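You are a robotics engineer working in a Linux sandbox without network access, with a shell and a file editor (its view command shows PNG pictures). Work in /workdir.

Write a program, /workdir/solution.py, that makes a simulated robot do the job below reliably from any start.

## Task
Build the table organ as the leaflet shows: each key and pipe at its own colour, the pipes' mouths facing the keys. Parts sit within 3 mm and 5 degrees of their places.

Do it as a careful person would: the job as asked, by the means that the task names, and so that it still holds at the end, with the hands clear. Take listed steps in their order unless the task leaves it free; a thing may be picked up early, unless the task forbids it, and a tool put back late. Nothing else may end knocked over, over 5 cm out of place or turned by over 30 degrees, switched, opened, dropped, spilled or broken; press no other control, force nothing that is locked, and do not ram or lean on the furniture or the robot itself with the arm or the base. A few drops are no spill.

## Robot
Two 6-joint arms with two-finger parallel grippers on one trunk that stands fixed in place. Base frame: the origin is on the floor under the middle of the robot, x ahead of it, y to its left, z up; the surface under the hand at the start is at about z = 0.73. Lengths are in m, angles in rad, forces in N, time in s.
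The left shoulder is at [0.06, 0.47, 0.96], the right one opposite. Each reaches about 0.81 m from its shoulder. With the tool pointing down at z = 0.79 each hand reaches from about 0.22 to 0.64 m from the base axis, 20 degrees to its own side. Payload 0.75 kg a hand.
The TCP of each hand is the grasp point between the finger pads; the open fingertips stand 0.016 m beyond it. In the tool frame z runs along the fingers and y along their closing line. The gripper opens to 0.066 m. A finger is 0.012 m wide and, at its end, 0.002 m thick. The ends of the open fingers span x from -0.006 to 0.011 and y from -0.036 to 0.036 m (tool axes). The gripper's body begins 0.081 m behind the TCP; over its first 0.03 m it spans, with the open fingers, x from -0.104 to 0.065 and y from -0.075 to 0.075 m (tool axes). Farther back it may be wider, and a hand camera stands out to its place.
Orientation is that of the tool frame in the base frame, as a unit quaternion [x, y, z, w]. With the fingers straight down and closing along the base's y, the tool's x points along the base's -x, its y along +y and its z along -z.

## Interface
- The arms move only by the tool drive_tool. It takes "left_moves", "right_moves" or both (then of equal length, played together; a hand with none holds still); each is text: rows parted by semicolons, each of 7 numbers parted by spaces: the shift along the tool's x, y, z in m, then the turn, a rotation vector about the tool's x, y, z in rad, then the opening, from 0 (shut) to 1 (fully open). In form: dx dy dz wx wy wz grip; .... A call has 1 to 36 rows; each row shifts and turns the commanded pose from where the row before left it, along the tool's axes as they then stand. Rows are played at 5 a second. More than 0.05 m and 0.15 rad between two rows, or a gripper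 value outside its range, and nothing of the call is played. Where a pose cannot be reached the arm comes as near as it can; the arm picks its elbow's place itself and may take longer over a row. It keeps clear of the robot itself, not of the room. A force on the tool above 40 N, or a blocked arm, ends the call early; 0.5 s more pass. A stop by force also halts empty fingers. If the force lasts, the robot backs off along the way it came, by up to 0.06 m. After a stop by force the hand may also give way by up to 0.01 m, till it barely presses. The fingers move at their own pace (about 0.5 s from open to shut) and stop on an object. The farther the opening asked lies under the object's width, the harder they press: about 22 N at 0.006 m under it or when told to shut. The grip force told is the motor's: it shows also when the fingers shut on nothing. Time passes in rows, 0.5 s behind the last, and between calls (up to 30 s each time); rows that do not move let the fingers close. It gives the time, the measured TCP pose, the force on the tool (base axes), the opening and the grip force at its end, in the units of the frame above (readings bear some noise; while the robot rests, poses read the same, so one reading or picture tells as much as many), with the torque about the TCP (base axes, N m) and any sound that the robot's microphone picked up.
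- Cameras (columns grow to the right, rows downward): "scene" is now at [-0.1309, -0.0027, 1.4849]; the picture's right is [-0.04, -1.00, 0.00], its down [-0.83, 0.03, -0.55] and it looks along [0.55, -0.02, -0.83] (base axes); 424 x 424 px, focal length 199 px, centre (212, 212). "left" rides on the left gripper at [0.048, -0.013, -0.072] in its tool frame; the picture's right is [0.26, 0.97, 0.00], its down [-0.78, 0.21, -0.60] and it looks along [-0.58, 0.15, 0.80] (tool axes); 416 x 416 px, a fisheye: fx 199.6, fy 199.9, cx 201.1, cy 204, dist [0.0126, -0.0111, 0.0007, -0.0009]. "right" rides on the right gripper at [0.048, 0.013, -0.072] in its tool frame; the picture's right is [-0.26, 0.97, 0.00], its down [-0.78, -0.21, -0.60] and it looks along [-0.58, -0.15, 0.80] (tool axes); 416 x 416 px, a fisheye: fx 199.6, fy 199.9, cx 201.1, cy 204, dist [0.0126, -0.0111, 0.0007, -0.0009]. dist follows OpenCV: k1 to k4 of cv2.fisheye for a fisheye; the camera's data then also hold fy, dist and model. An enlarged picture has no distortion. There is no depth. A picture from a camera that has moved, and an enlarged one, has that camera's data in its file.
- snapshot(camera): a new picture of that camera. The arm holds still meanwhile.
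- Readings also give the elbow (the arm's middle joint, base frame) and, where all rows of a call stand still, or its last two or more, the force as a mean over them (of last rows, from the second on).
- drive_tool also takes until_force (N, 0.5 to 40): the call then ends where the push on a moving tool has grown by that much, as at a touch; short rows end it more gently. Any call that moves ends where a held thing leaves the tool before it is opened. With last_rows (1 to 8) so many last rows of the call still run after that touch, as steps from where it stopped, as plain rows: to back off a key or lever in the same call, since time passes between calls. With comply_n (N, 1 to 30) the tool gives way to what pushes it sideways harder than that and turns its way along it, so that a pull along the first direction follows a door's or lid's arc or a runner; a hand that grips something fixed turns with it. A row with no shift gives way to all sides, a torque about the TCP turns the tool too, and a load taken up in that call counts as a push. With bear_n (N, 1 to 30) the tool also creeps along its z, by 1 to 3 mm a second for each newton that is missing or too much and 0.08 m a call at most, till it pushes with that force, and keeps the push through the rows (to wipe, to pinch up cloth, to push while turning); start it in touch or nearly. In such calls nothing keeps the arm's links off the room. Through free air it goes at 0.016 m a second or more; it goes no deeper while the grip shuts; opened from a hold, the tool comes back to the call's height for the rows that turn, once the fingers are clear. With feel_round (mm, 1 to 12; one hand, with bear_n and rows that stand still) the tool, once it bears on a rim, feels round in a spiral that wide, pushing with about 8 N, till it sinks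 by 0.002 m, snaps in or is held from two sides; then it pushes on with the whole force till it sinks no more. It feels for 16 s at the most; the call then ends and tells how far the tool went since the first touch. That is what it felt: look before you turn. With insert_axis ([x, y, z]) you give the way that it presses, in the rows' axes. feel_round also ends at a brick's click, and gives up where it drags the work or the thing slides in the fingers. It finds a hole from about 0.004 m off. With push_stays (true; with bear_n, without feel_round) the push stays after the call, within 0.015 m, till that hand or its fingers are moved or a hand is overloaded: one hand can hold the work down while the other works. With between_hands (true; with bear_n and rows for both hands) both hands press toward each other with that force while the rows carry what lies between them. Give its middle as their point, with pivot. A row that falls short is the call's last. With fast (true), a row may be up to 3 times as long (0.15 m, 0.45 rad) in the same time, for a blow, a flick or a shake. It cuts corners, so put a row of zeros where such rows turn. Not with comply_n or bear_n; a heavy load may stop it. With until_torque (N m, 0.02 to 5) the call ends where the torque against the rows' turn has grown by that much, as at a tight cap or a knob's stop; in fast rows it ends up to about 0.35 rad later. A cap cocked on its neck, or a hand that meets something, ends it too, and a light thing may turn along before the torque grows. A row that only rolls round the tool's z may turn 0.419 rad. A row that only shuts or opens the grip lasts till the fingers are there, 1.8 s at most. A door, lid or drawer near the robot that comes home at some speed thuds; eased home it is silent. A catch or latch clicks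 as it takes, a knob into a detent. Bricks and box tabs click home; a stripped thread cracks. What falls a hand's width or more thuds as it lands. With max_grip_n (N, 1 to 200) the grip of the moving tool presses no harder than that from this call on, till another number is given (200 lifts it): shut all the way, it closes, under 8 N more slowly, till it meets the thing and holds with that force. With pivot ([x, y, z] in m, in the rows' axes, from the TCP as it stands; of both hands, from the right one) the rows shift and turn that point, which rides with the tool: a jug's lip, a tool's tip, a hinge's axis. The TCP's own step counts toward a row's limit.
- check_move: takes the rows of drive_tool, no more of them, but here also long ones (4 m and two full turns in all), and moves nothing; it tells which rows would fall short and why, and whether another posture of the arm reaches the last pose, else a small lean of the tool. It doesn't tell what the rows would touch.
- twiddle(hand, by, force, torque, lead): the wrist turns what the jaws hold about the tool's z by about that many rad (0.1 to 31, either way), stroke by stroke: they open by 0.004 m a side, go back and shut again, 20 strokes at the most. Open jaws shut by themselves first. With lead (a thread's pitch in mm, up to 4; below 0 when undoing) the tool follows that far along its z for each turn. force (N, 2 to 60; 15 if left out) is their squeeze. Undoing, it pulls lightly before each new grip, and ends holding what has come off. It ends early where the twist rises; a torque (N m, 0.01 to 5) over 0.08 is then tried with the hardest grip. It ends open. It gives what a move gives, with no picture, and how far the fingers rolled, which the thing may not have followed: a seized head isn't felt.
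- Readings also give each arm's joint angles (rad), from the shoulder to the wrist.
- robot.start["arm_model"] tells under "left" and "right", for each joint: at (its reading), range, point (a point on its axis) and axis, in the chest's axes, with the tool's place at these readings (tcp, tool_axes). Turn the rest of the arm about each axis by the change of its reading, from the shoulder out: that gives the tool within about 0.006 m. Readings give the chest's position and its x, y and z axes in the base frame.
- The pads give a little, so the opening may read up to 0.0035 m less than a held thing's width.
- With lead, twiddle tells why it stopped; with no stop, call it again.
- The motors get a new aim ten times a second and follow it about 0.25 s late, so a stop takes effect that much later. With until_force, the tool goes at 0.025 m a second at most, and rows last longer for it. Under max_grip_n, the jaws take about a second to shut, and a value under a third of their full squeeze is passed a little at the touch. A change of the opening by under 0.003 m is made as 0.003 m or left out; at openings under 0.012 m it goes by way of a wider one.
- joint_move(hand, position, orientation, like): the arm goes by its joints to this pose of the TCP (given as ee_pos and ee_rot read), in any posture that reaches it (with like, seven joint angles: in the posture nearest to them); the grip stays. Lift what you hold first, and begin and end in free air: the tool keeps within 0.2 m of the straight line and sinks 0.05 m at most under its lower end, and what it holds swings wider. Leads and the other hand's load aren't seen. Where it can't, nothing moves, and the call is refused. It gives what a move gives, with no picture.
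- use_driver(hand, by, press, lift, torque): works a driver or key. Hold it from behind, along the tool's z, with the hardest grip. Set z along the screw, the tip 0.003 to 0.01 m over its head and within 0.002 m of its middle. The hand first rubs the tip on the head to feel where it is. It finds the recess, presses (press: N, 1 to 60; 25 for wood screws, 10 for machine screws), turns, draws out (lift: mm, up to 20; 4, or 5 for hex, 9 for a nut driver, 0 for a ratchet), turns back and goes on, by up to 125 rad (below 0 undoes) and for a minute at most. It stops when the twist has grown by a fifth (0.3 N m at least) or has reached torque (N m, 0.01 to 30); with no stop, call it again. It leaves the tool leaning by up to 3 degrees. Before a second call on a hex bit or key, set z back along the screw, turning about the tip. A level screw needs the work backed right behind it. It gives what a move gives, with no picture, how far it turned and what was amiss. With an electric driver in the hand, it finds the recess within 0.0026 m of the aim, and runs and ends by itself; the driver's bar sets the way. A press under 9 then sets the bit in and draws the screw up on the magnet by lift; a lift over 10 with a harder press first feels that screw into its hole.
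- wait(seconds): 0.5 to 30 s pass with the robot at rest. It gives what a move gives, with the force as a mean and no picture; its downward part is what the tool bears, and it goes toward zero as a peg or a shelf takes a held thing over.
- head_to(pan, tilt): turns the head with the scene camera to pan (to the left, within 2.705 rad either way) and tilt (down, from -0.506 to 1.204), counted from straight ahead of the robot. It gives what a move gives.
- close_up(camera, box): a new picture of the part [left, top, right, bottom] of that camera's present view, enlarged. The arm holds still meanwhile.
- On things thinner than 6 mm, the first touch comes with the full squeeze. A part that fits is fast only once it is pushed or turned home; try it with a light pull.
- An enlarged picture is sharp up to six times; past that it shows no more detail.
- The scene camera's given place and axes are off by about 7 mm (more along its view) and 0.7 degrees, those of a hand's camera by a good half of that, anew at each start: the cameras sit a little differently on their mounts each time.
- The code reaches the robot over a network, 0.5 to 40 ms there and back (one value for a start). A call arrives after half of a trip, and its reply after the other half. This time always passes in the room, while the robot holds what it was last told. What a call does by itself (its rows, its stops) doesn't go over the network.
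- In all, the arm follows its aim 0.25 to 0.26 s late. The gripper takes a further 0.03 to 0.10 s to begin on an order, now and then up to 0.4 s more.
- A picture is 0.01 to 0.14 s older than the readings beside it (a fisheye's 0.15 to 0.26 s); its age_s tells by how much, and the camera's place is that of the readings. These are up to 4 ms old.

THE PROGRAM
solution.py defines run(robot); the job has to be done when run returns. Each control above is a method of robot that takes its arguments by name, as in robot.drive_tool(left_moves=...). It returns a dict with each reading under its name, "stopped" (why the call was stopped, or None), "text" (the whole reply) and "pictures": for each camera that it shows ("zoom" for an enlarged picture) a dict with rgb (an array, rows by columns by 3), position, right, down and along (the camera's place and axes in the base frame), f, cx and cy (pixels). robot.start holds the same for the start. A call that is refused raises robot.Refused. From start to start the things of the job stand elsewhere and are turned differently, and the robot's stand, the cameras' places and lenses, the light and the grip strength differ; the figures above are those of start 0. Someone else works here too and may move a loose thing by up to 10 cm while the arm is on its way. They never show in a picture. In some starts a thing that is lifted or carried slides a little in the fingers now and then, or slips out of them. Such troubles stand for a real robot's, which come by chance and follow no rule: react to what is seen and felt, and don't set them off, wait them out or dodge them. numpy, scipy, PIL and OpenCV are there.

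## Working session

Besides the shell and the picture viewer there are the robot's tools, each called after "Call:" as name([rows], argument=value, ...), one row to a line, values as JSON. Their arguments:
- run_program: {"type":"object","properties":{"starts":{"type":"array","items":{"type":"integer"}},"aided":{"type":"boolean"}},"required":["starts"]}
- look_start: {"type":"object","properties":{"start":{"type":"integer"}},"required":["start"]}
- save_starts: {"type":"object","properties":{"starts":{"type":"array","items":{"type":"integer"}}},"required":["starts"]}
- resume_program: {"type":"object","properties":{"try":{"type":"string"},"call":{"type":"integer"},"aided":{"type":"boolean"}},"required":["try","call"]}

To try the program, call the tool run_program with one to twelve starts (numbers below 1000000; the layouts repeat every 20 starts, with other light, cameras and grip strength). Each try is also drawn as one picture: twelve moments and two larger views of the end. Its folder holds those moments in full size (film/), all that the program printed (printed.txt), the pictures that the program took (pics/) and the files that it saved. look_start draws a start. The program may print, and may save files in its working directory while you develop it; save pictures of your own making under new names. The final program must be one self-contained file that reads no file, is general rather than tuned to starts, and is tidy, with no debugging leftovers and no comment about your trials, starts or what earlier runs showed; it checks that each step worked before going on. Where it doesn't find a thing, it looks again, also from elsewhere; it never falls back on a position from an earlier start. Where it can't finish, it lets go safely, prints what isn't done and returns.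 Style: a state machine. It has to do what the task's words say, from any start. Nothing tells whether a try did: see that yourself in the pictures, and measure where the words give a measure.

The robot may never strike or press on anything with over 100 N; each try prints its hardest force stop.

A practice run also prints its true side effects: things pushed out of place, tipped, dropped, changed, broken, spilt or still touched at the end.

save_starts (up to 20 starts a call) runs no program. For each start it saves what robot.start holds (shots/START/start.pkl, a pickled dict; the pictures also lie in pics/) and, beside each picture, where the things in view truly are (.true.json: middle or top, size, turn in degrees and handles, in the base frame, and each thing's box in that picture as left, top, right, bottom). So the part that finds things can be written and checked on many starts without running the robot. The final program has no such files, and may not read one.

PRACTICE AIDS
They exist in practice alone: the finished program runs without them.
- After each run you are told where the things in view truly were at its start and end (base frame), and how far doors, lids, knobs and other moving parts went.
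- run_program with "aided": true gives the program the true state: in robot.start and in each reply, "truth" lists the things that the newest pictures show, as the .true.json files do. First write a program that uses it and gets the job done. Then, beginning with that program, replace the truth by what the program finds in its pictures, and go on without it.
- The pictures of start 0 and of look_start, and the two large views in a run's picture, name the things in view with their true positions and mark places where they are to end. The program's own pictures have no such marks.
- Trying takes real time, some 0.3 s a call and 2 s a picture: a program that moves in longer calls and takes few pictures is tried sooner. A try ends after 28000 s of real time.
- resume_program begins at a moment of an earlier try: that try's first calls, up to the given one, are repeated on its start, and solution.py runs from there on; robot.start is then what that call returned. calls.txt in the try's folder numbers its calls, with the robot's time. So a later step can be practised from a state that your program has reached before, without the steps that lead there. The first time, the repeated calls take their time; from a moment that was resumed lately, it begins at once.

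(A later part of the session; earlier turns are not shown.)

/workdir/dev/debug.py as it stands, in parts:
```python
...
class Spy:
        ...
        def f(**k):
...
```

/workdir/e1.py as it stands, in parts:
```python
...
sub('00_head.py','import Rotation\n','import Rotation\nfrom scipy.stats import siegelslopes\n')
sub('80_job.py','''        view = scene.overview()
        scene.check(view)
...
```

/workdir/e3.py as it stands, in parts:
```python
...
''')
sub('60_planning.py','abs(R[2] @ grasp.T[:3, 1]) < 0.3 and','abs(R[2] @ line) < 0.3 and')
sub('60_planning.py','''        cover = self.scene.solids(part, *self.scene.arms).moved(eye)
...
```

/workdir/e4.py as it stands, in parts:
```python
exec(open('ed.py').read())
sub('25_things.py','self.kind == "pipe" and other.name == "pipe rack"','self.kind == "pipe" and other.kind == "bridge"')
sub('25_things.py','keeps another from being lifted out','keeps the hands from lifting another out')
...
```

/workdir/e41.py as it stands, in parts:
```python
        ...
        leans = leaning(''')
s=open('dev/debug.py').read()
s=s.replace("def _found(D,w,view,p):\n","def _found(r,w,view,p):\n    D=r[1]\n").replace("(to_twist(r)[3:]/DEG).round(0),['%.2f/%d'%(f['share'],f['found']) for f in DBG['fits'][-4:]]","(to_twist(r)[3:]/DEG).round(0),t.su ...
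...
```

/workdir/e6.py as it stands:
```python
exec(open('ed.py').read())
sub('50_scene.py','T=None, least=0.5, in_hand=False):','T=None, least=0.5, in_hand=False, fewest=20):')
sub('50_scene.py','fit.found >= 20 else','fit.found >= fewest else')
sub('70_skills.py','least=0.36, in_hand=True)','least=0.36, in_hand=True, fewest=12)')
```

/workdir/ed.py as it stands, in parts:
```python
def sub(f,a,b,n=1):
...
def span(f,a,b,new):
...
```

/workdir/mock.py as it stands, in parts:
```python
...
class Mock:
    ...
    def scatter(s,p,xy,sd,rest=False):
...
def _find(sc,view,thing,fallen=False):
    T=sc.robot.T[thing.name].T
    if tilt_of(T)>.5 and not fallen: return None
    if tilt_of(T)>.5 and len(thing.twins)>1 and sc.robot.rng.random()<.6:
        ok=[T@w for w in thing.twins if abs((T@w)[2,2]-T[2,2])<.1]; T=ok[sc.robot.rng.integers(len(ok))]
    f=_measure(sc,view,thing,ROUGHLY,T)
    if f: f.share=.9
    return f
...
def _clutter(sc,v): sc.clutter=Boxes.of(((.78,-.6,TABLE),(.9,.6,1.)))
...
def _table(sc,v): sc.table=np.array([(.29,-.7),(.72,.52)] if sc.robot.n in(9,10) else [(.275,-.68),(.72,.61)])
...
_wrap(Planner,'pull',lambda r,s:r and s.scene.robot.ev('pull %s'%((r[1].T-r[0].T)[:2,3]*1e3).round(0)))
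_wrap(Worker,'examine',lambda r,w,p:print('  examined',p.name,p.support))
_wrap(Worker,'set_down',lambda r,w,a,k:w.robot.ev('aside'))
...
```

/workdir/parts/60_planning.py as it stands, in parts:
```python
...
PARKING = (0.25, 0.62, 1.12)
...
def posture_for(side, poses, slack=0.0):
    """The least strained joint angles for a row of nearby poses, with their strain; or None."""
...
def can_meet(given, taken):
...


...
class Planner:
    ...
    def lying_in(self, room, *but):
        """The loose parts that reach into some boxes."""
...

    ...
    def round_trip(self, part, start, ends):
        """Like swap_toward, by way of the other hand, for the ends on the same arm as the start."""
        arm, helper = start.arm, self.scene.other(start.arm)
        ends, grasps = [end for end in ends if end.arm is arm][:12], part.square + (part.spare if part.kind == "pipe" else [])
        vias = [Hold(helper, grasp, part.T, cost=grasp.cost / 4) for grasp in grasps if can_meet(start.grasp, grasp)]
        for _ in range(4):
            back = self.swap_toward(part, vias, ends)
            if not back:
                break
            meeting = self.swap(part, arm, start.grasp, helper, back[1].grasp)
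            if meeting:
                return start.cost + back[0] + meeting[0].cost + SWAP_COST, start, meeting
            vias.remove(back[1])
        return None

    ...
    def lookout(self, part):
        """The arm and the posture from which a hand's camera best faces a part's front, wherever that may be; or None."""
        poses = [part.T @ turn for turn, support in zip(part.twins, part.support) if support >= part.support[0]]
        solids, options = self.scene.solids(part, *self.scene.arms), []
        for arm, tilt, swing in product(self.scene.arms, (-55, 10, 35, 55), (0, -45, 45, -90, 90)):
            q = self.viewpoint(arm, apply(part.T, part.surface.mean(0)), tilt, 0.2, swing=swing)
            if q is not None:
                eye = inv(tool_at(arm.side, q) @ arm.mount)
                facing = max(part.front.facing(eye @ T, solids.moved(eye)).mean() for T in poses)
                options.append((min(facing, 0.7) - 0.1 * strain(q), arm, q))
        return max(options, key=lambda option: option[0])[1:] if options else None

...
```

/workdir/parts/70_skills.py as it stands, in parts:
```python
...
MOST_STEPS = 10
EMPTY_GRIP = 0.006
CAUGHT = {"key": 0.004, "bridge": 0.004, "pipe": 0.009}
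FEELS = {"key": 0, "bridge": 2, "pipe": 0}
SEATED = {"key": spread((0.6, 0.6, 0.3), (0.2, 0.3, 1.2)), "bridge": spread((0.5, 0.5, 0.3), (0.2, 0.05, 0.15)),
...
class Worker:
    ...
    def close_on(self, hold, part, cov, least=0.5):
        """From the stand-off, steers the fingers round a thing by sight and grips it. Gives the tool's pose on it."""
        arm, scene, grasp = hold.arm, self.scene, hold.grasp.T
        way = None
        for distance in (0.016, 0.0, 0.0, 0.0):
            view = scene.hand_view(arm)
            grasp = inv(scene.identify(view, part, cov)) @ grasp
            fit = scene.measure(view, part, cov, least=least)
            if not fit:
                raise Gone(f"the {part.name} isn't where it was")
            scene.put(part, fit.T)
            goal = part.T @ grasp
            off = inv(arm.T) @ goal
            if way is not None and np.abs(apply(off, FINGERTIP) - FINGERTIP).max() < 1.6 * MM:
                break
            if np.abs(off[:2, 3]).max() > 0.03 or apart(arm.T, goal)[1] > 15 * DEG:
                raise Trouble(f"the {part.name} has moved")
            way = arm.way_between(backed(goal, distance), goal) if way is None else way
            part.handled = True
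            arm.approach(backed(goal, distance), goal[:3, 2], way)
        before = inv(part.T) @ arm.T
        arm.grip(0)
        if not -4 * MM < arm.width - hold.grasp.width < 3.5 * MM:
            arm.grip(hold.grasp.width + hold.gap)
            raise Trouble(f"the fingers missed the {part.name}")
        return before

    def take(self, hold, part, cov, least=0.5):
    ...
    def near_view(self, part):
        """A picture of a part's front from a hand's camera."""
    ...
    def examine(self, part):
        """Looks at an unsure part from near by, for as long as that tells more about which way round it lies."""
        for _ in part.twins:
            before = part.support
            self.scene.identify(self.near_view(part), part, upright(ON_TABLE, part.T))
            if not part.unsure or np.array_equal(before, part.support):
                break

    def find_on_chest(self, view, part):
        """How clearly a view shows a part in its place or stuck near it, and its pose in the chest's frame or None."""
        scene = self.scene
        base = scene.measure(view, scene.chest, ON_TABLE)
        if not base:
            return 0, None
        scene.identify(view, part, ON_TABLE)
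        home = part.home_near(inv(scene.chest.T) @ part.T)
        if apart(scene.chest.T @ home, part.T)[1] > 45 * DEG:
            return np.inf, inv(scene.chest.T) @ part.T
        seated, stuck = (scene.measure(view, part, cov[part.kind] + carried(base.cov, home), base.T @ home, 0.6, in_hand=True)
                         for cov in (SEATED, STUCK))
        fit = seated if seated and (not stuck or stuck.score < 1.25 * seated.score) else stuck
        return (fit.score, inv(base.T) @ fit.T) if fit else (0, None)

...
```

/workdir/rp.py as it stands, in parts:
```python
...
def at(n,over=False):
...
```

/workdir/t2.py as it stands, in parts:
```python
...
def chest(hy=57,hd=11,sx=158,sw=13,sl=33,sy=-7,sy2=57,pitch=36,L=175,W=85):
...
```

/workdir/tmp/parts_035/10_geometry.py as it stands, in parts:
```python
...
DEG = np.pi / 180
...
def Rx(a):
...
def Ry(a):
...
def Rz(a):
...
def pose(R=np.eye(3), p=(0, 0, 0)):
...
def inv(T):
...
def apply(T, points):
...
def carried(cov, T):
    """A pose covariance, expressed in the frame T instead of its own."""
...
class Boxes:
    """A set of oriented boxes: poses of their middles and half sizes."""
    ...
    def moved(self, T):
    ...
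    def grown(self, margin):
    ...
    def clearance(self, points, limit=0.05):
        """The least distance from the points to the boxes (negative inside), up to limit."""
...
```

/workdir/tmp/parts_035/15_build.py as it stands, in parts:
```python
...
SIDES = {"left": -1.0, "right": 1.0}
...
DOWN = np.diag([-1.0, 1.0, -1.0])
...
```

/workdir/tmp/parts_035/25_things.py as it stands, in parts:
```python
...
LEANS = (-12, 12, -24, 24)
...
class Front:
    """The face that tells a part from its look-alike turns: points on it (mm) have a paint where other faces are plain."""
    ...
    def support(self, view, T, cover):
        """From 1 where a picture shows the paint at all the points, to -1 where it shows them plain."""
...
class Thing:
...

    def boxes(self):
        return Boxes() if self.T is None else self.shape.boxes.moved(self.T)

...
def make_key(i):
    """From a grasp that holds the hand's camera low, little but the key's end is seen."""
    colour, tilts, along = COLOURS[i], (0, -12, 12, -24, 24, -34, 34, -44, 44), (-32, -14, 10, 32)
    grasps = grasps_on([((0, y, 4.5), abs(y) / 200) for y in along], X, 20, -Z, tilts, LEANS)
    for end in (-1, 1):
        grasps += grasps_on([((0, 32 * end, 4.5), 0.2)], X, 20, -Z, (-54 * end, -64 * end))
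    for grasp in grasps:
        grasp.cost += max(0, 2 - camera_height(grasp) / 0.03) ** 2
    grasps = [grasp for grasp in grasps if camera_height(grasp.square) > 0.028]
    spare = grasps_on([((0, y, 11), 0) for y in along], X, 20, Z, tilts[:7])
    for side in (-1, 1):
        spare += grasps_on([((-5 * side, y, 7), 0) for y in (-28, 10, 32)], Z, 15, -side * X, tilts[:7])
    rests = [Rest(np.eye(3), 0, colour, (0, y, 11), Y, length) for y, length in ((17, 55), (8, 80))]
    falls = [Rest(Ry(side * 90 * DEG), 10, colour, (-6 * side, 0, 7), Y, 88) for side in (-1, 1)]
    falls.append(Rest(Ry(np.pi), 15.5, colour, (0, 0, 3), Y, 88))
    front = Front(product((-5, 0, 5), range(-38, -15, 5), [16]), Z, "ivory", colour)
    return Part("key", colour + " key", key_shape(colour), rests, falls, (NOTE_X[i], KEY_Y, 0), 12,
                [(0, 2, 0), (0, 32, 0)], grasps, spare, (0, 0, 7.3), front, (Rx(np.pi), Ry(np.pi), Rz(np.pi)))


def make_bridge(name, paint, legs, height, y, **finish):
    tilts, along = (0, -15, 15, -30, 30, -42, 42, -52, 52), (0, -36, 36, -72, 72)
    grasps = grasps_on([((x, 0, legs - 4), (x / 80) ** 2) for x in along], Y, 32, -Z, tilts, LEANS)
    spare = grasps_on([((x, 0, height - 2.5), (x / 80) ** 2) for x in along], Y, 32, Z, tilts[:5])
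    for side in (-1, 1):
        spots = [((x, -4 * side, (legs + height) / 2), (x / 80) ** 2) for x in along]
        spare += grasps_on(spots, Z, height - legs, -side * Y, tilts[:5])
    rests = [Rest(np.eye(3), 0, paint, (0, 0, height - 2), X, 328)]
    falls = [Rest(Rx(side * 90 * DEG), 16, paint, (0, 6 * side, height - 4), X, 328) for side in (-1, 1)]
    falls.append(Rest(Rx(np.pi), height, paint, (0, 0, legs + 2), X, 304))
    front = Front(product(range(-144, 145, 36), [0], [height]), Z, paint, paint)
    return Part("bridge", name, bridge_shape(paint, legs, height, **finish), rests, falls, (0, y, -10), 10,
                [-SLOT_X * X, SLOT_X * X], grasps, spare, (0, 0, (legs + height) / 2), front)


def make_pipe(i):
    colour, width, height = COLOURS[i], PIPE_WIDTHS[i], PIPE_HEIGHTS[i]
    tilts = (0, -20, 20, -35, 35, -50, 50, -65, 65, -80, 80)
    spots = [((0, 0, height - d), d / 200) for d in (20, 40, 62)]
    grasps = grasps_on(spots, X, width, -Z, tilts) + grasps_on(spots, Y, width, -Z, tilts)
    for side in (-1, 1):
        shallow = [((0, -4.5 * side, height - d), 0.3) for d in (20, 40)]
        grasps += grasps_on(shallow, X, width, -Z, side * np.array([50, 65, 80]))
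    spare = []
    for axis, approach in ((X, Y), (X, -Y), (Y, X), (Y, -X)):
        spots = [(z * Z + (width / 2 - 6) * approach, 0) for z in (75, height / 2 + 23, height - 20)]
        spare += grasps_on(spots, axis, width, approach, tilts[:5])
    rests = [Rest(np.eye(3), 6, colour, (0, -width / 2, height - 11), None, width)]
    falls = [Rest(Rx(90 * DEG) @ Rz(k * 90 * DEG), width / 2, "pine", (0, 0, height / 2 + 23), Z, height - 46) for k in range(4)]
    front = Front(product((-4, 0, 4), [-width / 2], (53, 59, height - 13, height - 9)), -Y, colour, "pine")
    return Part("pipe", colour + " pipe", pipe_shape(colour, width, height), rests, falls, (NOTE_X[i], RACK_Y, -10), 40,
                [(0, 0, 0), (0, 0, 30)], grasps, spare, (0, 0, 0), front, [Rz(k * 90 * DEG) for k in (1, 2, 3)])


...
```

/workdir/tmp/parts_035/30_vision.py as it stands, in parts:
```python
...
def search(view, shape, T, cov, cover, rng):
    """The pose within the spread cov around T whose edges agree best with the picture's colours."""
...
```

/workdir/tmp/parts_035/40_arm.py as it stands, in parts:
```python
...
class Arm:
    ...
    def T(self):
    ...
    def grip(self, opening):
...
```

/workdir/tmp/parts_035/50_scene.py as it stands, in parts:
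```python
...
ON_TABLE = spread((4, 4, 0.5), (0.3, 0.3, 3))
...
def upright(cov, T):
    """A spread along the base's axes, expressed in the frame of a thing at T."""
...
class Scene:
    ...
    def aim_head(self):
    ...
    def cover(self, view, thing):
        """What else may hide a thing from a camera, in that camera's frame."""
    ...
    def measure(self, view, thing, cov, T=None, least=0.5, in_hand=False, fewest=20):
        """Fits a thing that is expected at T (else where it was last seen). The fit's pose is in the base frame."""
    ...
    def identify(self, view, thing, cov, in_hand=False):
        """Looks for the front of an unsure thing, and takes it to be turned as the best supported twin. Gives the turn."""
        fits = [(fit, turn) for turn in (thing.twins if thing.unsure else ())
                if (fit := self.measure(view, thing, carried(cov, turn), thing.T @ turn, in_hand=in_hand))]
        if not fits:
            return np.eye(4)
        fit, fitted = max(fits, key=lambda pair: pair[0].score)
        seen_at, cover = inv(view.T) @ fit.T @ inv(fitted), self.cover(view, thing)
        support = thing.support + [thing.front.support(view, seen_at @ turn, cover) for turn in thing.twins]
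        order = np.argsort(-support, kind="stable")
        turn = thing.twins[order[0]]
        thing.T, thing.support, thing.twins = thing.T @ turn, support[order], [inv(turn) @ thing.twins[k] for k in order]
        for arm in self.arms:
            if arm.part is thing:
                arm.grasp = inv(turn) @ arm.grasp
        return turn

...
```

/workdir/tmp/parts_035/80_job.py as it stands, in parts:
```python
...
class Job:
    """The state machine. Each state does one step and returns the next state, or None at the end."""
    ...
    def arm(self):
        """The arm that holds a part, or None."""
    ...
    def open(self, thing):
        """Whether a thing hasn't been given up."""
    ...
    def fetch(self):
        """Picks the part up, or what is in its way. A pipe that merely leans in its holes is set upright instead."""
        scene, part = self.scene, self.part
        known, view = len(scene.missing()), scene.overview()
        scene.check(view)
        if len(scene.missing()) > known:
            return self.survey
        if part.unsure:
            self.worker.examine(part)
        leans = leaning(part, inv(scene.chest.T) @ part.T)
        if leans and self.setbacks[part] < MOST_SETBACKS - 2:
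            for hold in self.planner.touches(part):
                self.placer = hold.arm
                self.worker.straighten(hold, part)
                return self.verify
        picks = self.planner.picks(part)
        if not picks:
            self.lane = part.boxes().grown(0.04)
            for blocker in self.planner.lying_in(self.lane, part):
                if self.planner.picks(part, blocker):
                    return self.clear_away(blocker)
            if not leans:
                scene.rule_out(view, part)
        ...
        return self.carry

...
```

View /workdir/tmp/show.png

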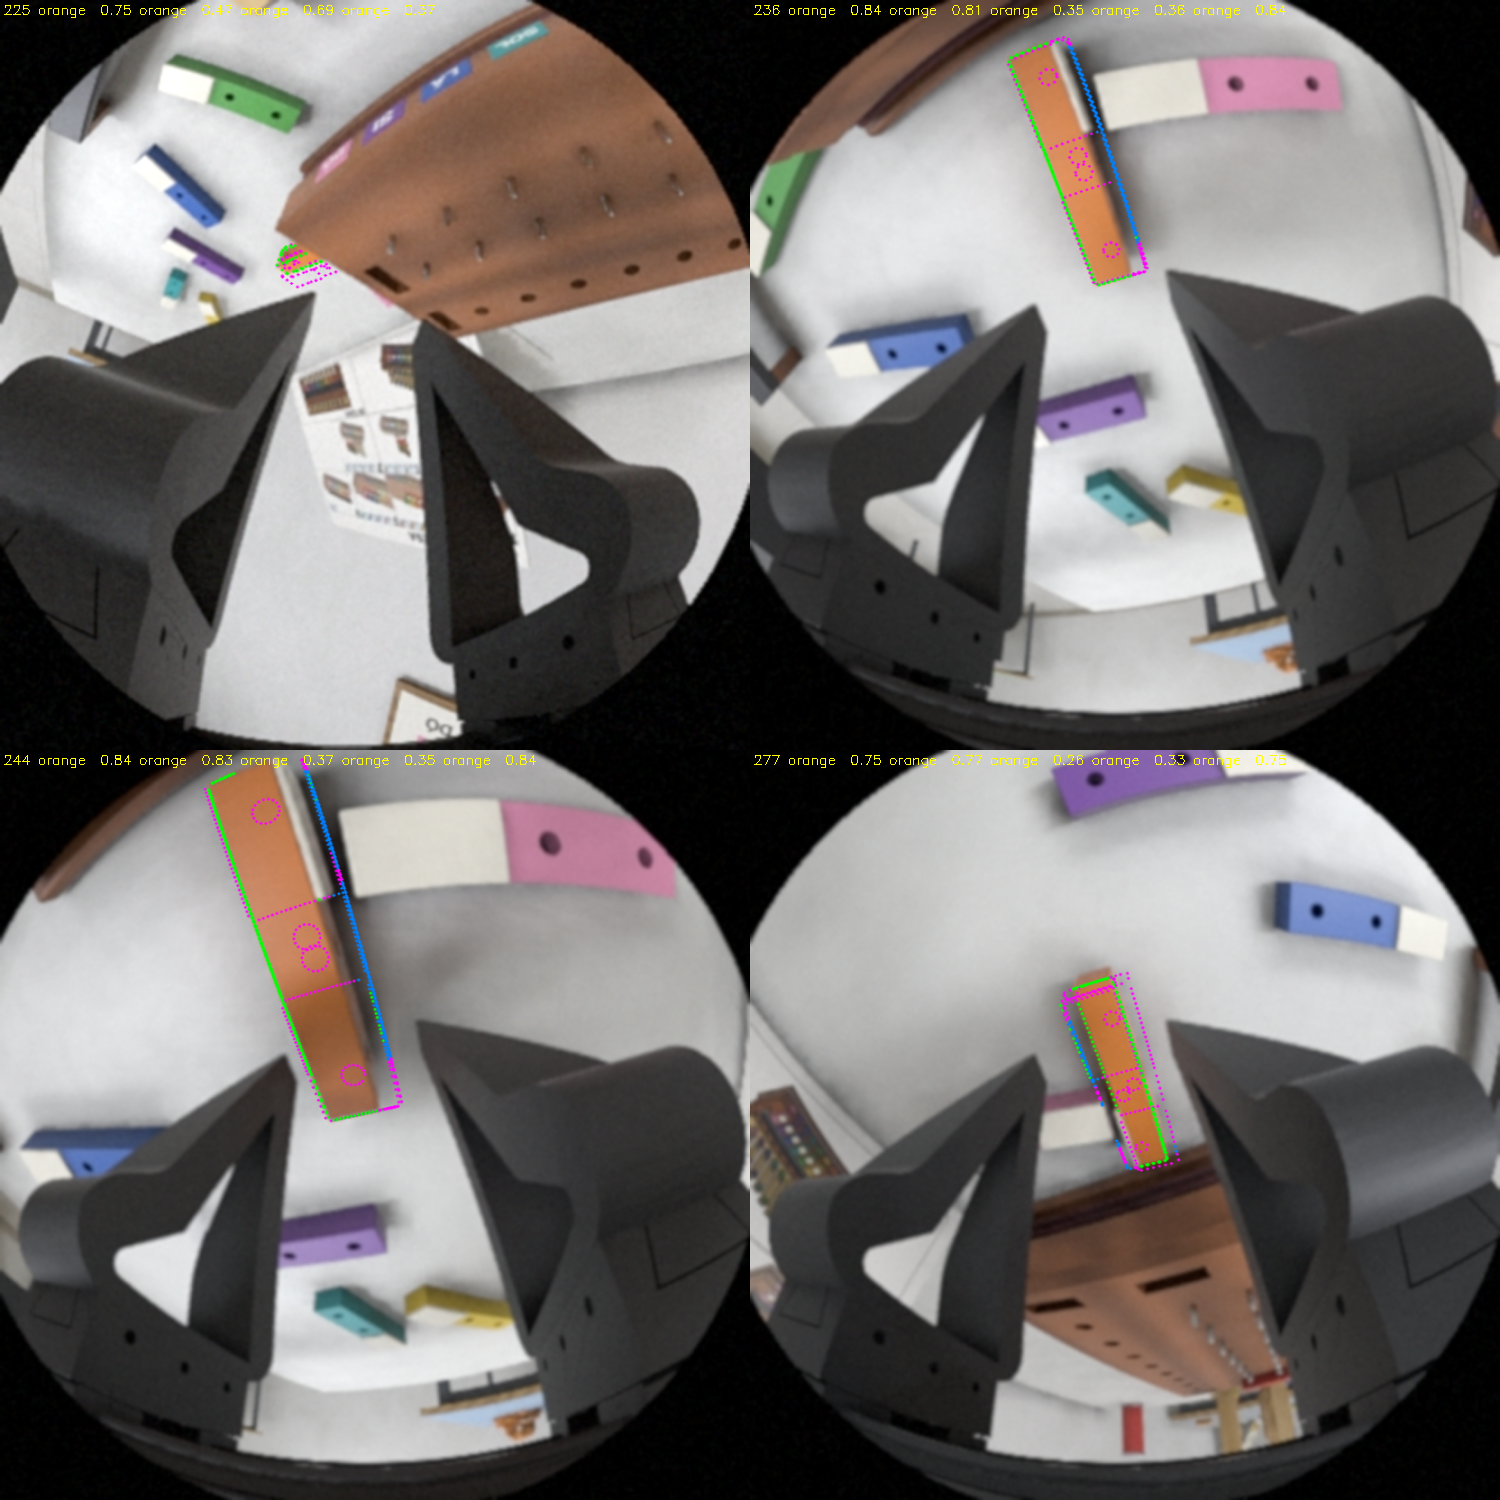

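```bash
cd /workdir && sed -n '/^class Fit/,$p' parts/30_vision.py; cat t47.py | cut -c1-250
```

```text
class Fit:
    """A shape's pose in a camera's frame, with the information and support that the picture gives.

    share is the part of the outline that was found, least_share that of the edges which tell of its worst direction.
    """

    def __init__(self, T, info, prior, stiffness, found, seen, least_share=0.0):
        self.T, self.info, self.cov, self.found = T, info, np.linalg.inv(info + stiffness), found
        away = to_twist(inv(prior) @ T)
        self.share, self.surprise = found / max(seen, 1), away @ stiffness @ away
        self.score, self.least_share = found * self.share, least_share


def rough_score(view, shape, T, cover):
    """How much of a shape's outline at T has the right paint just inside it and another outside."""
    line = Outline(view, shape, T, cover, spacing=4.0)
    if len(line.points) < 8:
        return 0.0
    limit = np.array(view.labels.shape[::-1]) - 1
    inner, outer = (view.labels[tuple(np.clip(line.uv + s * line.normal, 0, limit).round().astype(int).T[::-1])] for s in (-3, 5))
    return np.mean((inner == line.inner) * np.where((outer != line.inner) | (line.outer == line.inner), 1.0, 0.4))


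def search(view, shape, T, cov, cover, rng):
    """The pose within the spread cov around T whose edges agree best with the picture's colours."""
    root = np.linalg.cholesky(cov + 1e-14 * np.eye(6))
    best, scale = np.zeros((1, 6)), 1.25
    for count, reach in ((1500, 4.0), (500, 3.0), (400, 2.5), (300, 2.0), (200, 2.0)):
        line = Outline(view, shape, T @ from_twist(root @ best[0]), cover, spacing=6.0)
        if len(line.points) < 8:
            break
        trials = best[rng.integers(len(best), size=count)] + scale * rng.standard_normal((count, 6))
        trials[:len(best)] = best
        xi = trials @ root.T
        turns = T[:3, :3] @ Rotation.from_rotvec(xi[:, 3:]).as_matrix()
        uv = view.project(line.points @ turns.transpose(0, 2, 1) + apply(T, xi[:, :3])[:, None])
        inner, outer = (view.sample(view.tones, uv + s * reach * line.normal) for s in (-1, 1))
        useful = line.inner != line.outer
        score = (line.agreement(inner, outer) * view.covers(uv, 0)) @ useful / max(useful.sum(), 1)
        best = trials[np.argsort(0.002 * (trials ** 2).sum(1) - score)[:12]]
        scale *= 0.42
    return T @ from_twist(root @ best[0])


def edge_offsets(view, line, reach):
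    """For each outline point: how far along its normal the picture's edge is, and how sure that is."""
    steps = np.arange(-np.ceil(reach) - 2.5, np.ceil(reach) + 2.51, 0.5)
    uv = line.uv + steps[:, None, None] * line.normal
    side = line.normal[:, ::-1] * [1, -1]
    profile = sum(view.sample(view.image, uv + s * side) for s in (-1, 0, 1)) / 3
    tones = tone(profile)
    slope = np.linalg.norm(profile[6:-2] - profile[2:-6], axis=-1)
    before, here, after = slope[:-2], slope[1:-1], slope[2:]
    peak = (here >= before) & (here > after) & (here > 0.02)
    offset = steps[5:-5, None] + 0.25 * (before - after) / np.minimum(before - 2 * here + after, -1e-9)
    quality = line.agreement(tones[1:-9], tones[9:-1]) * peak
    pick = (quality * np.exp(-np.minimum(offset / reach, 9) ** 2)).argmax(0)
    n = np.arange(len(pick))
    shaded = (likeness(tones[len(steps) // 2 - 4], BLACK) > 0.4) & (line.inner != BLACK)
    return offset[pick, n], quality[pick, n], shaded


def edge_jacobian(view, line, T):
    """How far each outline point moves along its normal for a small twist of the shape."""
    c = apply(T, line.points)
    uv = view.project(c)
    pull = np.stack([((view.project(c + 1e-6 * a) - uv) * line.normal).sum(1) for a in T[:3, :3].T], 1) / 1e-6
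    return np.hstack([pull, np.cross(line.points, pull)])


def refine(view, shape, T, prior, cov, cover, reaches=(4.0, 2.5, 1.5, 1.2)):
    """Draws a shape's outline onto the picture's edges, held to the pose prior by the spread cov."""
    stiffness = np.linalg.inv(cov + 1e-14 * np.eye(6))
    fit = Fit(T, np.zeros((6, 6)), prior, stiffness, 0, 0)
    for reach in reaches:
        line = Outline(view, shape, T, cover)
        if len(line.points) < 8:
            break
        offset, quality, shaded = edge_offsets(view, line, reach)
        J = edge_jacobian(view, line, T)
        weight = np.clip(2 * quality - 0.2, 0, 1) * np.where(line.grazing, 0.2, 1) * line.weight
        offset = np.where(weight > 0, offset, 0)
        away, xi = to_twist(inv(prior) @ T), np.zeros(6)
        for width in np.geomspace(reach, max(0.3 * reach, 0.45), 5):
            w = weight / (1 + ((offset - J @ xi) / width) ** 2) ** 2
            info = J.T @ (J * w[:, None])
            xi = np.linalg.solve(info + stiffness, J.T @ (w * offset) - stiffness @ away)
        T = T @ from_twist(xi)
        counts = (line.inner != line.outer) & ~shaded
        agree = (quality > 0.2) & (np.abs(offset - J @ xi) < 1.0)
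        shown, due = (stiffness + J.T @ (J * (line.weight * which)[:, None]) for which in (agree & counts, counts))
        least_share = np.linalg.eigvals(np.linalg.solve(due, shown)).real.min()
        fit = Fit(T, info, prior, stiffness, int((agree & counts).sum()), int(counts.sum()), least_share)
    return fit


def locate(view, shape, T, cov, cover, tries=2):
    """Finds a shape that is expected at T (camera frame) within the spread cov."""
    fits = [refine(view, shape, T, T, cov, cover)]
    rng = np.random.default_rng(0)
    for _ in range(tries):
        if max(f.share for f in fits) > 0.88:
            break
        fits.append(refine(view, shape, search(view, shape, T, cov, cover, rng), T, cov, cover))
    return max(fits, key=lambda f: f.score * np.exp(-f.surprise / 80))


def slid(view, shape, fit, cov, cover):
    """A long, even shape still fits fairly well after it has been moved along itself. Tries it all along that line."""
    T = max((fit.T @ shift(x) for x in np.arange(-0.12, 0.121, 0.003)), key=lambda T: rough_score(view, shape, T, cover))
    other = refine(view, shape, T, T, cov, cover)
    return other if other.share > fit.share + 0.05 and other.found > fit.found else fit
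# t47.py RUN.START name n[o] ... : search for a thing
exec(open('rp.py').read())
old=Scene.measure
def m(sc,v,t,*a,**k):
    f=old(sc,v,t,*a,**{**k,'least':0}); print('     try',txt(a[1]),'->',f and (txt(f.T),'%.2f %d l%.2f'%(f.share,f.found,f.least_share))); return f if f and f.share>=k.get('least',.5) else None
Scene.measure=m
for a in ARG[3:]:
    w,v=at(int(a.rstrip('o')),a.endswith('o')); sc=w.scene; p={t.name:t for t in sc.loose()+sc.parts}[ARG[2].replace('_',' ')]; p.T=p.seat=None
    t=time.time(); f=sc.find(v,p); print(a,f and (txt(f.T),'%.2f'%f.share),'%.1fs'%(time.time()-t))
```

```bash
cd /workdir && cat > t61.py <<'E'
# t61.py RUN.START name n,n,..: scores of all 8 turns of a key about its logged pose
exec(open('rp.py').read())
name=ARG[2].replace('_',' ')
for n in map(int,ARG[3].split(',')):
    w,v=at(n); sc=w.scene; p=next(p for p in sc.parts if p.name==name); f=[f for f in L['fits'] if f['pic']==n and f['name']==name][0]; T=v.T@f['T0']; o=[]
    for end in (0,1):
        for k in range(4):
            R=Rz(end*np.pi)@Ry(k*np.pi/2); turn=pose(R,p.core-R@p.core)
            fit=sc.measure(v,p,carried(upright(ON_TABLE,T),turn),T@turn,least=0,fewest=0)
            o.append('%.2f/%3.0f s%+.1f'%(fit.share,fit.score,p.front.support(v,inv(v.T)@fit.T,sc.cover(v,p))))
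    print(n,' | '.join(o))
E
python t61.py 35.207 orange_key 215,225,236,240,244,277,281,285,318 2>&1 | tail -9; grep -h "found.* key" runs/03[0-5]_*/full.txt | wc -l;  grep "found.* key" runs/03[2-5]_*/full.txt | sed 's/runs.0//; s/full.txt: *found//; s/_start/./' | cut -c1-110
```

```text
215 0.00/  0 s+0.2 | 0.00/  0 s+0.0 | 0.00/  0 s+0.0 | 0.00/  0 s+0.0 | 0.00/  0 s+0.0 | 0.00/  0 s+0.0 | 0.00/  0 s+0.0 | 0.00/  0 s+0.0
225 0.75/  7 s+0.0 | 1.00/ 14 s+0.0 | 0.62/  6 s+0.0 | 0.88/ 13 s+0.0 | 0.47/  4 s+0.0 | 0.50/  5 s-0.4 | 0.37/  4 s+0.9 | 1.00/ 14 s+0.0
236 0.84/ 48 s+0.0 | 0.80/ 62 s+0.0 | 0.35/ 12 s-0.4 | 0.63/ 39 s+0.0 | 0.81/ 44 s+0.0 | 0.58/ 33 s+0.0 | 0.36/ 12 s-0.7 | 0.83/ 67 s+0.0
240 0.85/ 72 s+0.0 | 0.74/ 62 s+0.0 | 0.34/ 18 s+0.0 | 0.65/ 36 s+0.0 | 0.83/ 69 s+0.0 | 0.61/ 30 s+0.0 | 0.40/ 24 s-0.6 | 0.85/ 75 s+0.0
244 0.84/ 83 s+0.0 | 0.76/ 78 s+0.0 | 0.37/ 21 s+0.0 | 0.62/ 35 s+0.0 | 0.83/ 79 s+0.0 | 0.55/ 29 s+0.0 | 0.36/ 21 s-0.6 | 0.78/ 75 s+0.0
277 0.52/ 23 s+0.0 | 0.85/ 64 s+0.0 | 0.27/  8 s-0.7 | 0.87/ 65 s+0.0 | 0.77/ 36 s+0.0 | 0.76/ 51 s+0.0 | 0.33/ 10 s-0.6 | 0.68/ 39 s+0.0
281 0.71/ 36 s+0.0 | 0.76/ 56 s+0.0 | 0.38/ 14 s-0.3 | 0.82/ 61 s+0.0 | 0.75/ 37 s+0.0 | 0.69/ 44 s+0.0 | 0.31/ 11 s-0.5 | 0.76/ 54 s+0.0
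285 0.80/ 55 s+0.0 | 0.55/ 30 s+0.0 | 0.43/ 20 s-0.4 | 0.69/ 49 s+0.0 | 0.82/ 51 s+0.0 | 0.64/ 41 s+0.0 | 0.36/ 16 s-0.6 | 0.65/ 36 s+0.0
318 0.67/ 26 s+0.0 | 0.86/ 57 s+0.0 | 0.31/  9 s-0.4 | 0.86/ 58 s+0.0 | 0.56/ 25 s+0.0 | 0.75/ 44 s+0.0 | 0.37/ 12 s-0.8 | 0.55/ 24 s+0.0
53
32.104/ 480 purple key [ 425. -325.  730.] [-82.   0.   0.] 0.99
32.106/ 509 blue key [ 475. -350.  740.] [ 76.   0. -90.] 0.86
32.120/ 465 pink key [ 480. -229.  740.] [-74.   0.  90.] 1.00
33.160/ 1421 key rail [502. -25. 785.] [-91. -16.   1.] 0.85 [0.]
33.160/ 1442 key rail [505. -27. 785.] [88. -0. -0.] 0.92 [0.]
33.160/ 1478 key rail [508. 275. 746.] [-88.  90.   0.] 0.57 [0.]
33.160/ 1516 key rail [469. 271. 767.] [  91.    0. -180.] 0.60 [0.]
33.160/ 1554 key rail [470. 275. 774.] [-88.  -6. 180.] 0.60 [0.]
33.160/ 1592 key rail [444. 276. 746.] [92. 90.  0.] 0.60 [0.]
33.160/ 1658 key rail [502. -25. 785.] [-91. -16.   2.] 0.86 [0.]
33.160/ 1668 key rail [ 176. -213.  767.] [ -82.    0. -180.] 0.53 [0.]
33.160/ 1703 key rail [471. 277. 776.] [-89.  -6. 177.] 0.61 [0.]
33.163/ 102 red key [ 453. -292.  730.] [-92.   0.   0.] 0.85 [ 0.9   0.    0.   -0.86]
33.163/ 122 red key [ 480. -292.  734.] [80. 22.  6.] 0.59 [ 0.64  0.    0.   -0.93]
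33.163/ 137 red key [ 488. -294.  730.] [88.  0.  0.] 0.65 [ 0.56  0.    0.   -0.86]
33.163/ 154 red key [ 458. -281.  740.] [ 90.   0. -90.] 0.71 [ 0.    0.   -0.52 -0.61]
33.163/ 212 red key [ 487. -294.  730.] [88.  0.  0.] 0.74 [ 0.82  0.    0.   -0.8 ]
33.163/ 228 red key [ 460. -292.  731.] [-90.   0.   0.] 0.81 [ 0.99  0.    0.   -0.85]
33.163/ 730 key rail [275.  -3. 730.] [91.  0.  0.] 1.00 [0.]
33.179/ 128 red key [ 357. -506.  730.] [135.   0.   0.] 0.86 [ 0.91  0.    0.   -0.55]
33.180/ 1372 key rail [505. -25. 784.] [-90. -16.   2.] 0.83 [0.]
33.180/ 1411 key rail [511. -26. 788.] [-93.  -0.  -1.] 0.88 [0.]
33.180/ 1473 key rail [482. 740. 755.] [ 1.  1. -1.] 0.78 [0.]
33.180/ 1519 key rail [510. -20. 790.] [-92.   0.   1.] 0.84 [0.]
33.180/ 1575 key rail [481. 740. 757.] [-179.   -2.    1.] 0.83 [0.]
33.180/ 1632 key rail [477. 734. 757.] [-178.   -2.    1.] 0.86 [0.]
33.180/ 1678 key rail [446. 280. 753.] [-167.   72.  -96.] 0.62 [0.]
33.180/ 1723 key rail [449. 278. 746.] [-87. -90.   0.] 0.57 [0.]
33.180/ 1796 key rail [505. -25. 785.] [-90. -16.   2.] 0.77 [0.]
33.180/ 1863 key rail [504. -25. 785.] [-90. -16.   2.] 0.80 [0.]
33.180/ 1903 key rail [508. -25. 787.] [-92.  -8.  -1.] 0.92 [0.]
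34.177/ 322 teal key [ 270. -480.  730.] [170.   0.   0.] 0.94 [ 0.98  0.    0.   -0.92]
34.202/ 611 pink key [ 485. -201.  730.] [-100.    0.    0.] 1.00 [ 0.92  0.    0.   -0.95]
34.209/ 420 blue key [ 487. -659.  730.] [-37.   0.   0.] 0.85 [ 0.97  0.    0.   -0.93]
35.206/ 379 green key [ 331. -239.  730.] [111.   0.   0.] 0.95 [ 0.92  0.    0.   -0.9 ]
35.207/ 215 orange key [ 486. -260.  745.] [ 168.    0. -180.] 0.90 [ 0.    0.   -0.7  -0.87]
35.214/ 630 purple key [ 251. -327.  730.] [-90.   0.   0.] 0.97 [ 0.56  0.    0.   -0.97]
35.220/ 309 teal key [ 466. -396.  745.] [ 76.   0. 180.] 1.00 [ 0.    0.   -0.91 -0.91]
35.229/ 114 key rail [ 494. -334.  730.] [0. 0. 0.] 0.99 [0.]
```

```bash
cd /workdir && python - <<'E'
exec(open('ed.py').read())
sub('25_things.py','''spare, (0, 0, 7.3), front, (Rx(np.pi), Ry(np.pi), Rz(np.pi)))''','''spare, (0, 0, 7.3), front, turns[1:])''')
sub('25_things.py','''    front = Front(product((-5, 0, 5), range(-38, -15, 5), [16]), Z, "ivory", colour)
''','''    front = Front(product((-5, 0, 5), range(-38, -15, 5), [16]), Z, "ivory", colour)
    turns = [Ry(roll * DEG) @ Rz(end * DEG) for roll in (0, 180, -90, 90) for end in (0, 180)]
''')
sub('25_things.py','''    def boxes(self):
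        return Boxes() if self.T is None''','''    def likely_poses(self):
        return [self.T @ turn for turn, support in zip(self.twins, self.support) if support >= self.support[0]]

    def width_support(self, line, width):
        """-1 for each twin that isn't that wide along a line, if there is one that is."""
        wrong = np.array([abs(2 * np.abs(line @ turn[:3, :3]) @ self.shape.boxes.half[0] - width) > 0.003 for turn in self.twins])
        return -1.0 * (wrong & ~wrong.all())

    def boxes(self):
        return Boxes() if self.T is None''')
sub('50_scene.py','''        """Looks for the front of an unsure thing, and takes it to be turned as the best supported twin. Gives the turn."""''',
'''        """Looks for the front of an unsure thing. Gives the turn by which its pose was put right."""''')
sub('50_scene.py','''        support = thing.support + [thing.front.support(view, seen_at @ turn, cover) for turn in thing.twins]
        order''','''        return self.reconsider(thing, [thing.front.support(view, seen_at @ turn, cover) for turn in thing.twins])

    def reconsider(self, thing, more_support):
        """Takes a thing to be turned as its best supported twin. Gives the turn."""
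        support = thing.support + more_support
        order''')
sub('60_planning.py','''        poses = [part.T @ turn for turn, support in zip(part.twins, part.support) if support >= part.support[0]]
        solids, options''','''        solids, options''')
sub('60_planning.py','solids.moved(eye)).mean() for T in poses)','solids.moved(eye)).mean() for T in part.likely_poses())')
sub('70_skills.py','''        before = inv(part.T) @ arm.T
        arm.grip(0)
''','''        tool = arm.T
        arm.grip(0)
        if part.unsure:
            scene.reconsider(part, part.width_support(grasp[:3, 1], arm.width + PAD_GIVE))
''')
sub('70_skills.py','''        return before
''','''        return inv(part.T) @ tool
''')
sub('70_skills.py','EMPTY_GRIP = 0.006\n','EMPTY_GRIP = 0.006\nPAD_GIVE = 0.001\n')
span('70_skills.py','''        """Looks at an unsure part from near by''','''    def find_on_chest''','''        """Looks at an unsure part from near by, for as long as that leaves fewer ways in which it may lie."""
        ways = np.inf
        while part.unsure and len(part.likely_poses()) < ways:
            ways = len(part.likely_poses())
            self.scene.identify(self.near_view(part), part, upright(ON_TABLE, part.T))

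''')
sub('80_job.py','''        if part.unsure:
            self.worker.examine(part)
''','''        self.worker.examine(part)
''')
s=open('mock.py').read()
s=s.replace("if abs((T@w)[2,2]-T[2,2])<.1]","if abs((T@w)[2,2]-T[2,2])<.1 or (T@w)[2,2]<.5 and thing.kind=='key']").replace("lambda r,w,p:print('  examined',p.name,p.support)","lambda r,w,p:len(p.support)>1 and print('  examined',p.name,p.support.round(1))")
open('mock.py','w').write(s)
s=open('dev/debug.py').read().replace("lambda r,w,p:print('  examined'","lambda r,w,p:len(p.support)>1 and print('  examined'"); open('dev/debug.py','w').write(s)
E
cat > t62.py <<'E'
import glob,re
for f in sorted(glob.glob('runs/0[23]*_start*/full.txt')):
    L=open(f).read().splitlines(); cur=None; ph=''
    for i,l in enumerate(L):
        m=re.match(r'\[\d+ \d+s\] (\w+ \w+):',l) or re.match(r'aside \[\d+\] (\w+ \w+)',l)
        if m: cur=m[1]; ph='pick'; n=0
        if l.startswith('  closed'): n+=1
        if l.startswith('  next'): ph='to-swap' if '|' in l else 'to-place'; n=0
        if re.match(r'   \d+ \[',l): ph='hover'
        if l.startswith('Setback') and ('left the tool' in l or 'has left the hand' in l):
            print(f[6:-9].replace('_start','.'),cur.replace(' ','_'),ph+('+' if n and ph!='pick' else ''),'OK' if cur not in L[-2] else 'LOST',end='; ')
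E
python t62.py
```

```text
21.30 red_key pick LOST; 21.30 key_rail pick OK; 22.46 orange_key pick LOST; 22.46 orange_key pick LOST; 30.92 red_pipe to-place LOST; 31.109 orange_key pick OK; 31.109 purple_key pick OK; 31.112 red_key to-swap OK; 31.112 yellow_key pick OK; 32.106 blue_key pick OK; 32.106 blue_key pick OK; 32.120 pink_key pick LOST; 33.163 red_key pick OK; 33.163 key_rail pick OK; 34.202 pink_key pick OK; 34.202 pink_key pick OK; 34.202 pipe_rack pick OK; 35.206 green_key pick OK; 35.207 orange_key to-place LOST; 35.214 purple_key pick OK; 35.214 pipe_rack pick OK; 35.220 teal_key to-place OK; 35.229 key_rail pick OK; 
```

```bash
cd /workdir && for n in 0 4 7 1 2 3 5 6 12 14 13 15 17 19; do python - $n <<'E'
import sys,re
L=open('tmp/mock_%s_7.txt'%sys.argv[1]).read().splitlines(); last={}
for i,l in enumerate(L):
    m=re.search(r'## \d+ slip (.*)',l)
    if m: last[m[1]]=L[i+1]
for k,v in last.items():
    if k in L[-1]: 
        a=re.findall(r'\[([-\d. e]+)\]',v); ax=eval(v.split('axes')[1]); print(sys.argv[1],k,'base',a[0],'chest',a[1],'long',ax[0 if 'r' ==k.split()[1][0] else 1 if k.endswith('key') else 2],'z',ax[2])
E
done
```

```text
0 pink key base 0.615 0.11  0.736 chest  0.142 -0.111 -0.06  long [-0.3, -1.0, 0.0] z [-0.0, 0.0, -1.0]
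4 key rail base  0.632 -0.092  0.746 chest  0.085  0.137 -0.05  long [0.1, -1.0, 0.0] z [-1.0, -0.1, 0.0]
4 pipe rack base 0.681 0.002 0.739 chest -0.006  0.191 -0.057 long [-0.1, -1.0, 0.0] z [-0.0, 0.0, -1.0]
7 red key base 0.405 0.101 0.74  chest -0.127 -0.102 -0.056 long [-0.1, 1.0, 0.0] z [-1.0, -0.1, 0.0]
7 green key base  0.39  -0.016  0.74  chest -0.01  -0.117 -0.056 long [-0.1, 1.0, 0.0] z [-1.0, -0.1, 0.0]
1 blue pipe base  0.573 -0.126  0.741 chest  0.077  0.121 -0.055 long [0.1, 1.0, 0.0] z [0.1, 1.0, 0.0]
2 yellow key base  0.528 -0.187  0.736 chest  0.208  0.053 -0.06  long [-1.0, 0.2, 0.0] z [0.0, 0.0, -1.0]
3 yellow key base 0.378 0.042 0.74  chest -0.028 -0.11  -0.056 long [0.2, -1.0, 0.0] z [-1.0, -0.2, 0.0]
5 pipe rack base  0.607 -0.11   0.746 chest  0.06   0.114 -0.05  long [-0.1, -1.0, 0.0] z [1.0, -0.1, 0.0]
6 red pipe base 0.439 0.302 0.743 chest -0.281 -0.05  -0.053 long [0.4, 0.9, 0.0] z [0.4, 0.9, 0.0]
12 yellow pipe base 0.641 0.119 0.742 chest -0.154  0.118 -0.054 long [-0.0, 1.0, 0.0] z [-0.0, 1.0, 0.0]
12 red pipe base 0.671 0.398 0.743 chest -0.433  0.153 -0.053 long [0.1, 1.0, 0.0] z [0.1, 1.0, 0.0]
14 red key base  0.662 -0.068  0.736 chest -0.194 -0.004 -0.06  long [-0.2, -1.0, 0.0] z [-0.0, 0.0, -1.0]
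14 teal key base 0.471 0.129 0.736 chest  0.058 -0.112 -0.06  long [1.0, 0.0, 0.0] z [0.0, -0.0, -1.0]
13 teal key base  0.312 -0.08   0.74  chest  0.024 -0.149 -0.056 long [0.1, 1.0, 0.0] z [1.0, -0.1, 0.0]
13 purple key base  0.349 -0.117  0.74  chest  0.061 -0.112 -0.056 long [-0.0, 1.0, 0.0] z [-1.0, -0.0, 0.0]
15 yellow pipe base 0.599 0.058 0.742 chest -0.043  0.13  -0.054 long [0.3, -0.9, 0.0] z [0.3, -0.9, 0.0]
15 red pipe base 0.612 0.232 0.743 chest -0.217  0.143 -0.053 long [-1.0, -0.1, 0.0] z [-1.0, -0.1, 0.0]
17 green key base  0.331 -0.052  0.74  chest -0.049 -0.108 -0.056 long [-0.0, -1.0, 0.0] z [1.0, -0.0, 0.0]
19 pipe rack base 0.597 0.087 0.746 chest -0.066  0.115 -0.05  long [0.1, -1.0, 0.0] z [1.0, 0.1, 0.0]
```

```bash
cd /workdir && cp -r parts tmp/parts_035b && cat > t63.py <<'E'
# share of drops beside the chest that can be picked
exec(open('mock.py').read().split("if __name__=='__main__'")[0])
from collections import Counter
for n in (1,5):
  for name,done in(('green key',3),('key rail',8),('pipe rack',9),('yellow pipe',12)):
    R=Mock(n,0); J=R.job=Job(R); sc=J.scene; sc.aim_head(); _clutter(sc,0); _table(sc,0)
    for t in [sc.chest,sc.stand]+sc.parts: t.T=R.T[t.name].T.copy()
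    for a in sc.arms: a.read=posture_for(a.side,[pose(DOWN,np.array(PARKING)*(1,-SIDES[a.side],1))])[1][0]
    for p in sc.parts[:done]: p.seat=p.homes[0]; p.T=R.T[p.name].T=sc.chest.T@p.seat
    p=next(p for p in sc.parts if p.name==name); c=Counter(); t=time.time(); bad=[]
    for k in range(24):
        R.scatter(R.T[name],apply(sc.chest.T,p.homes[0][:3,3]+[0,R.rng.normal(0,.05),0])[:2],.025); p.T=R.T[name].T
        picks=J.planner.picks(p); key='none' if not picks else 'lean' if all(h.grasp.leans for h in picks) else 'square'
        if not picks and any(J.planner.picks(p,b) for b in J.planner.lying_in(p.boxes().grown(.04),p)): key='blocked'
        c[key]+=1
        if key=='none': bad.append('%.0f'%(1e3*sc.chest.boxes().clearance(apply(p.T,p.surface),.1)))
    print(n,name,dict(c),'%.1fs'%((time.time()-t)/24),' '.join(bad),flush=True)
E
python t63.py; python - <<'E'
exec(open('ed.py').read())
sub('25_things.py','for y in along], X, 20, Z, tilts[:7])','for y in along], X, 20, Z, tilts[:7], LEANS)')
sub('25_things.py','Z, 15, -side * X, tilts[:7])','Z, 15, -side * X, tilts[:7], LEANS)')
sub('25_things.py','Y, 32, Z, tilts[:5])','Y, 32, Z, tilts[:5], LEANS)')
sub('25_things.py','-side * Y, tilts[:5])','-side * Y, tilts[:5], LEANS)')
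sub('25_things.py','axis, width, approach, tilts[:5])','axis, width, approach, tilts[:5], LEANS)')
sub('60_planning.py','for grasp in grasps if can_meet(start.grasp, grasp)]','for grasp in grasps if not grasp.leans and can_meet(start.grasp, grasp)]')
E
echo; python t63.py
```

```text
1 green key {'blocked': 8, 'square': 6, 'lean': 2, 'none': 8} 0.2s 3 15 13 2 17 4 43 9
1 key rail {'none': 9, 'blocked': 1, 'square': 12, 'lean': 2} 0.1s 11 13 5 14 3 30 23 34 19
1 pipe rack {'square': 9, 'none': 13, 'blocked': 1, 'lean': 1} 0.1s 26 11 15 8 8 14 10 15 44 2 10 36 19
1 yellow pipe {'none': 20, 'square': 4} 0.0s 27 76 19 3 5 8 17 24 20 40 49 22 15 73 31 21 23 18 5 17
5 green key {'blocked': 10, 'square': 3, 'none': 10, 'lean': 1} 0.2s 6 8 29 9 11 4 28 14 5 6
5 key rail {'none': 13, 'square': 11} 0.1s 28 84 10 5 4 35 44 3 5 2 18 13 63
5 pipe rack {'none': 19, 'lean': 3, 'square': 2} 0.1s 34 19 8 8 3 3 5 31 3 16 17 7 5 27 22 14 24 40 11
5 yellow pipe {'none': 22, 'square': 2} 0.0s 29 6 32 4 2 14 7 16 8 27 3 39 21 9 30 11 3 9 11 53 13 5

1 green key {'blocked': 11, 'square': 6, 'lean': 3, 'none': 4} 0.3s 15 17 43 9
1 key rail {'none': 6, 'lean': 6, 'square': 12} 0.2s 11 13 5 14 3 19
1 pipe rack {'square': 9, 'lean': 7, 'none': 8} 0.1s 11 15 8 14 44 2 10 19
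1 yellow pipe {'none': 16, 'lean': 4, 'square': 4} 0.1s 27 76 19 3 5 8 24 20 49 15 73 31 23 18 5 17
5 green key {'blocked': 15, 'square': 3, 'none': 5, 'lean': 1} 0.3s 29 4 28 14 5
5 key rail {'none': 12, 'square': 11, 'lean': 1} 0.2s 28 84 10 5 4 35 44 3 5 2 18 13
5 pipe rack {'none': 17, 'lean': 5, 'square': 2} 0.1s 34 19 8 8 3 5 31 3 17 7 5 27 22 14 24 40 11
5 yellow pipe {'none': 20, 'square': 2, 'lean': 2} 0.1s 29 6 32 4 2 14 16 8 27 3 39 21 9 30 11 3 9 11 53 5
```

```bash
cd /workdir && sed 's/^for n in (1,5):/exec(sys.argv[1])\nfor n in (1,5):/; s/,'"' '"'.join(bad)//' t63.py > t64.py && (python t64.py "_h=holds
def holds(*a,**k): return _h(*a,**k) or _h(*a,**{**k,'slack':.7})" > tmp/a.txt &  python t64.py "LEANS=(-12,12,-24,24,-36,36)" > tmp/b.txt; wait; paste tmp/a.txt tmp/b.txt | sed "s/'//g")
```

```text
1 green key {blocked: 4, lean: 9, square: 7, none: 4} 0.4s	1 green key {blocked: 11, square: 6, lean: 3, none: 4} 0.4s
1 key rail {none: 5, lean: 6, square: 13} 0.2s	1 key rail {none: 6, lean: 6, square: 12} 0.2s
1 pipe rack {square: 10, lean: 8, none: 6} 0.2s	1 pipe rack {square: 9, lean: 7, none: 8} 0.2s
1 yellow pipe {none: 11, lean: 9, square: 4} 0.1s	1 yellow pipe {none: 16, lean: 4, square: 4} 0.1s
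5 green key {square: 5, blocked: 12, lean: 3, none: 4} 0.4s	5 green key {blocked: 15, square: 3, none: 5, lean: 1} 0.5s
5 key rail {none: 10, lean: 3, square: 11} 0.2s	5 key rail {none: 12, square: 11, lean: 1} 0.3s
5 pipe rack {none: 16, lean: 6, square: 2} 0.1s	5 pipe rack {none: 17, lean: 5, square: 2} 0.1s
5 yellow pipe {none: 20, square: 2, lean: 2} 0.1s	5 yellow pipe {none: 20, square: 2, lean: 2} 0.1s
```

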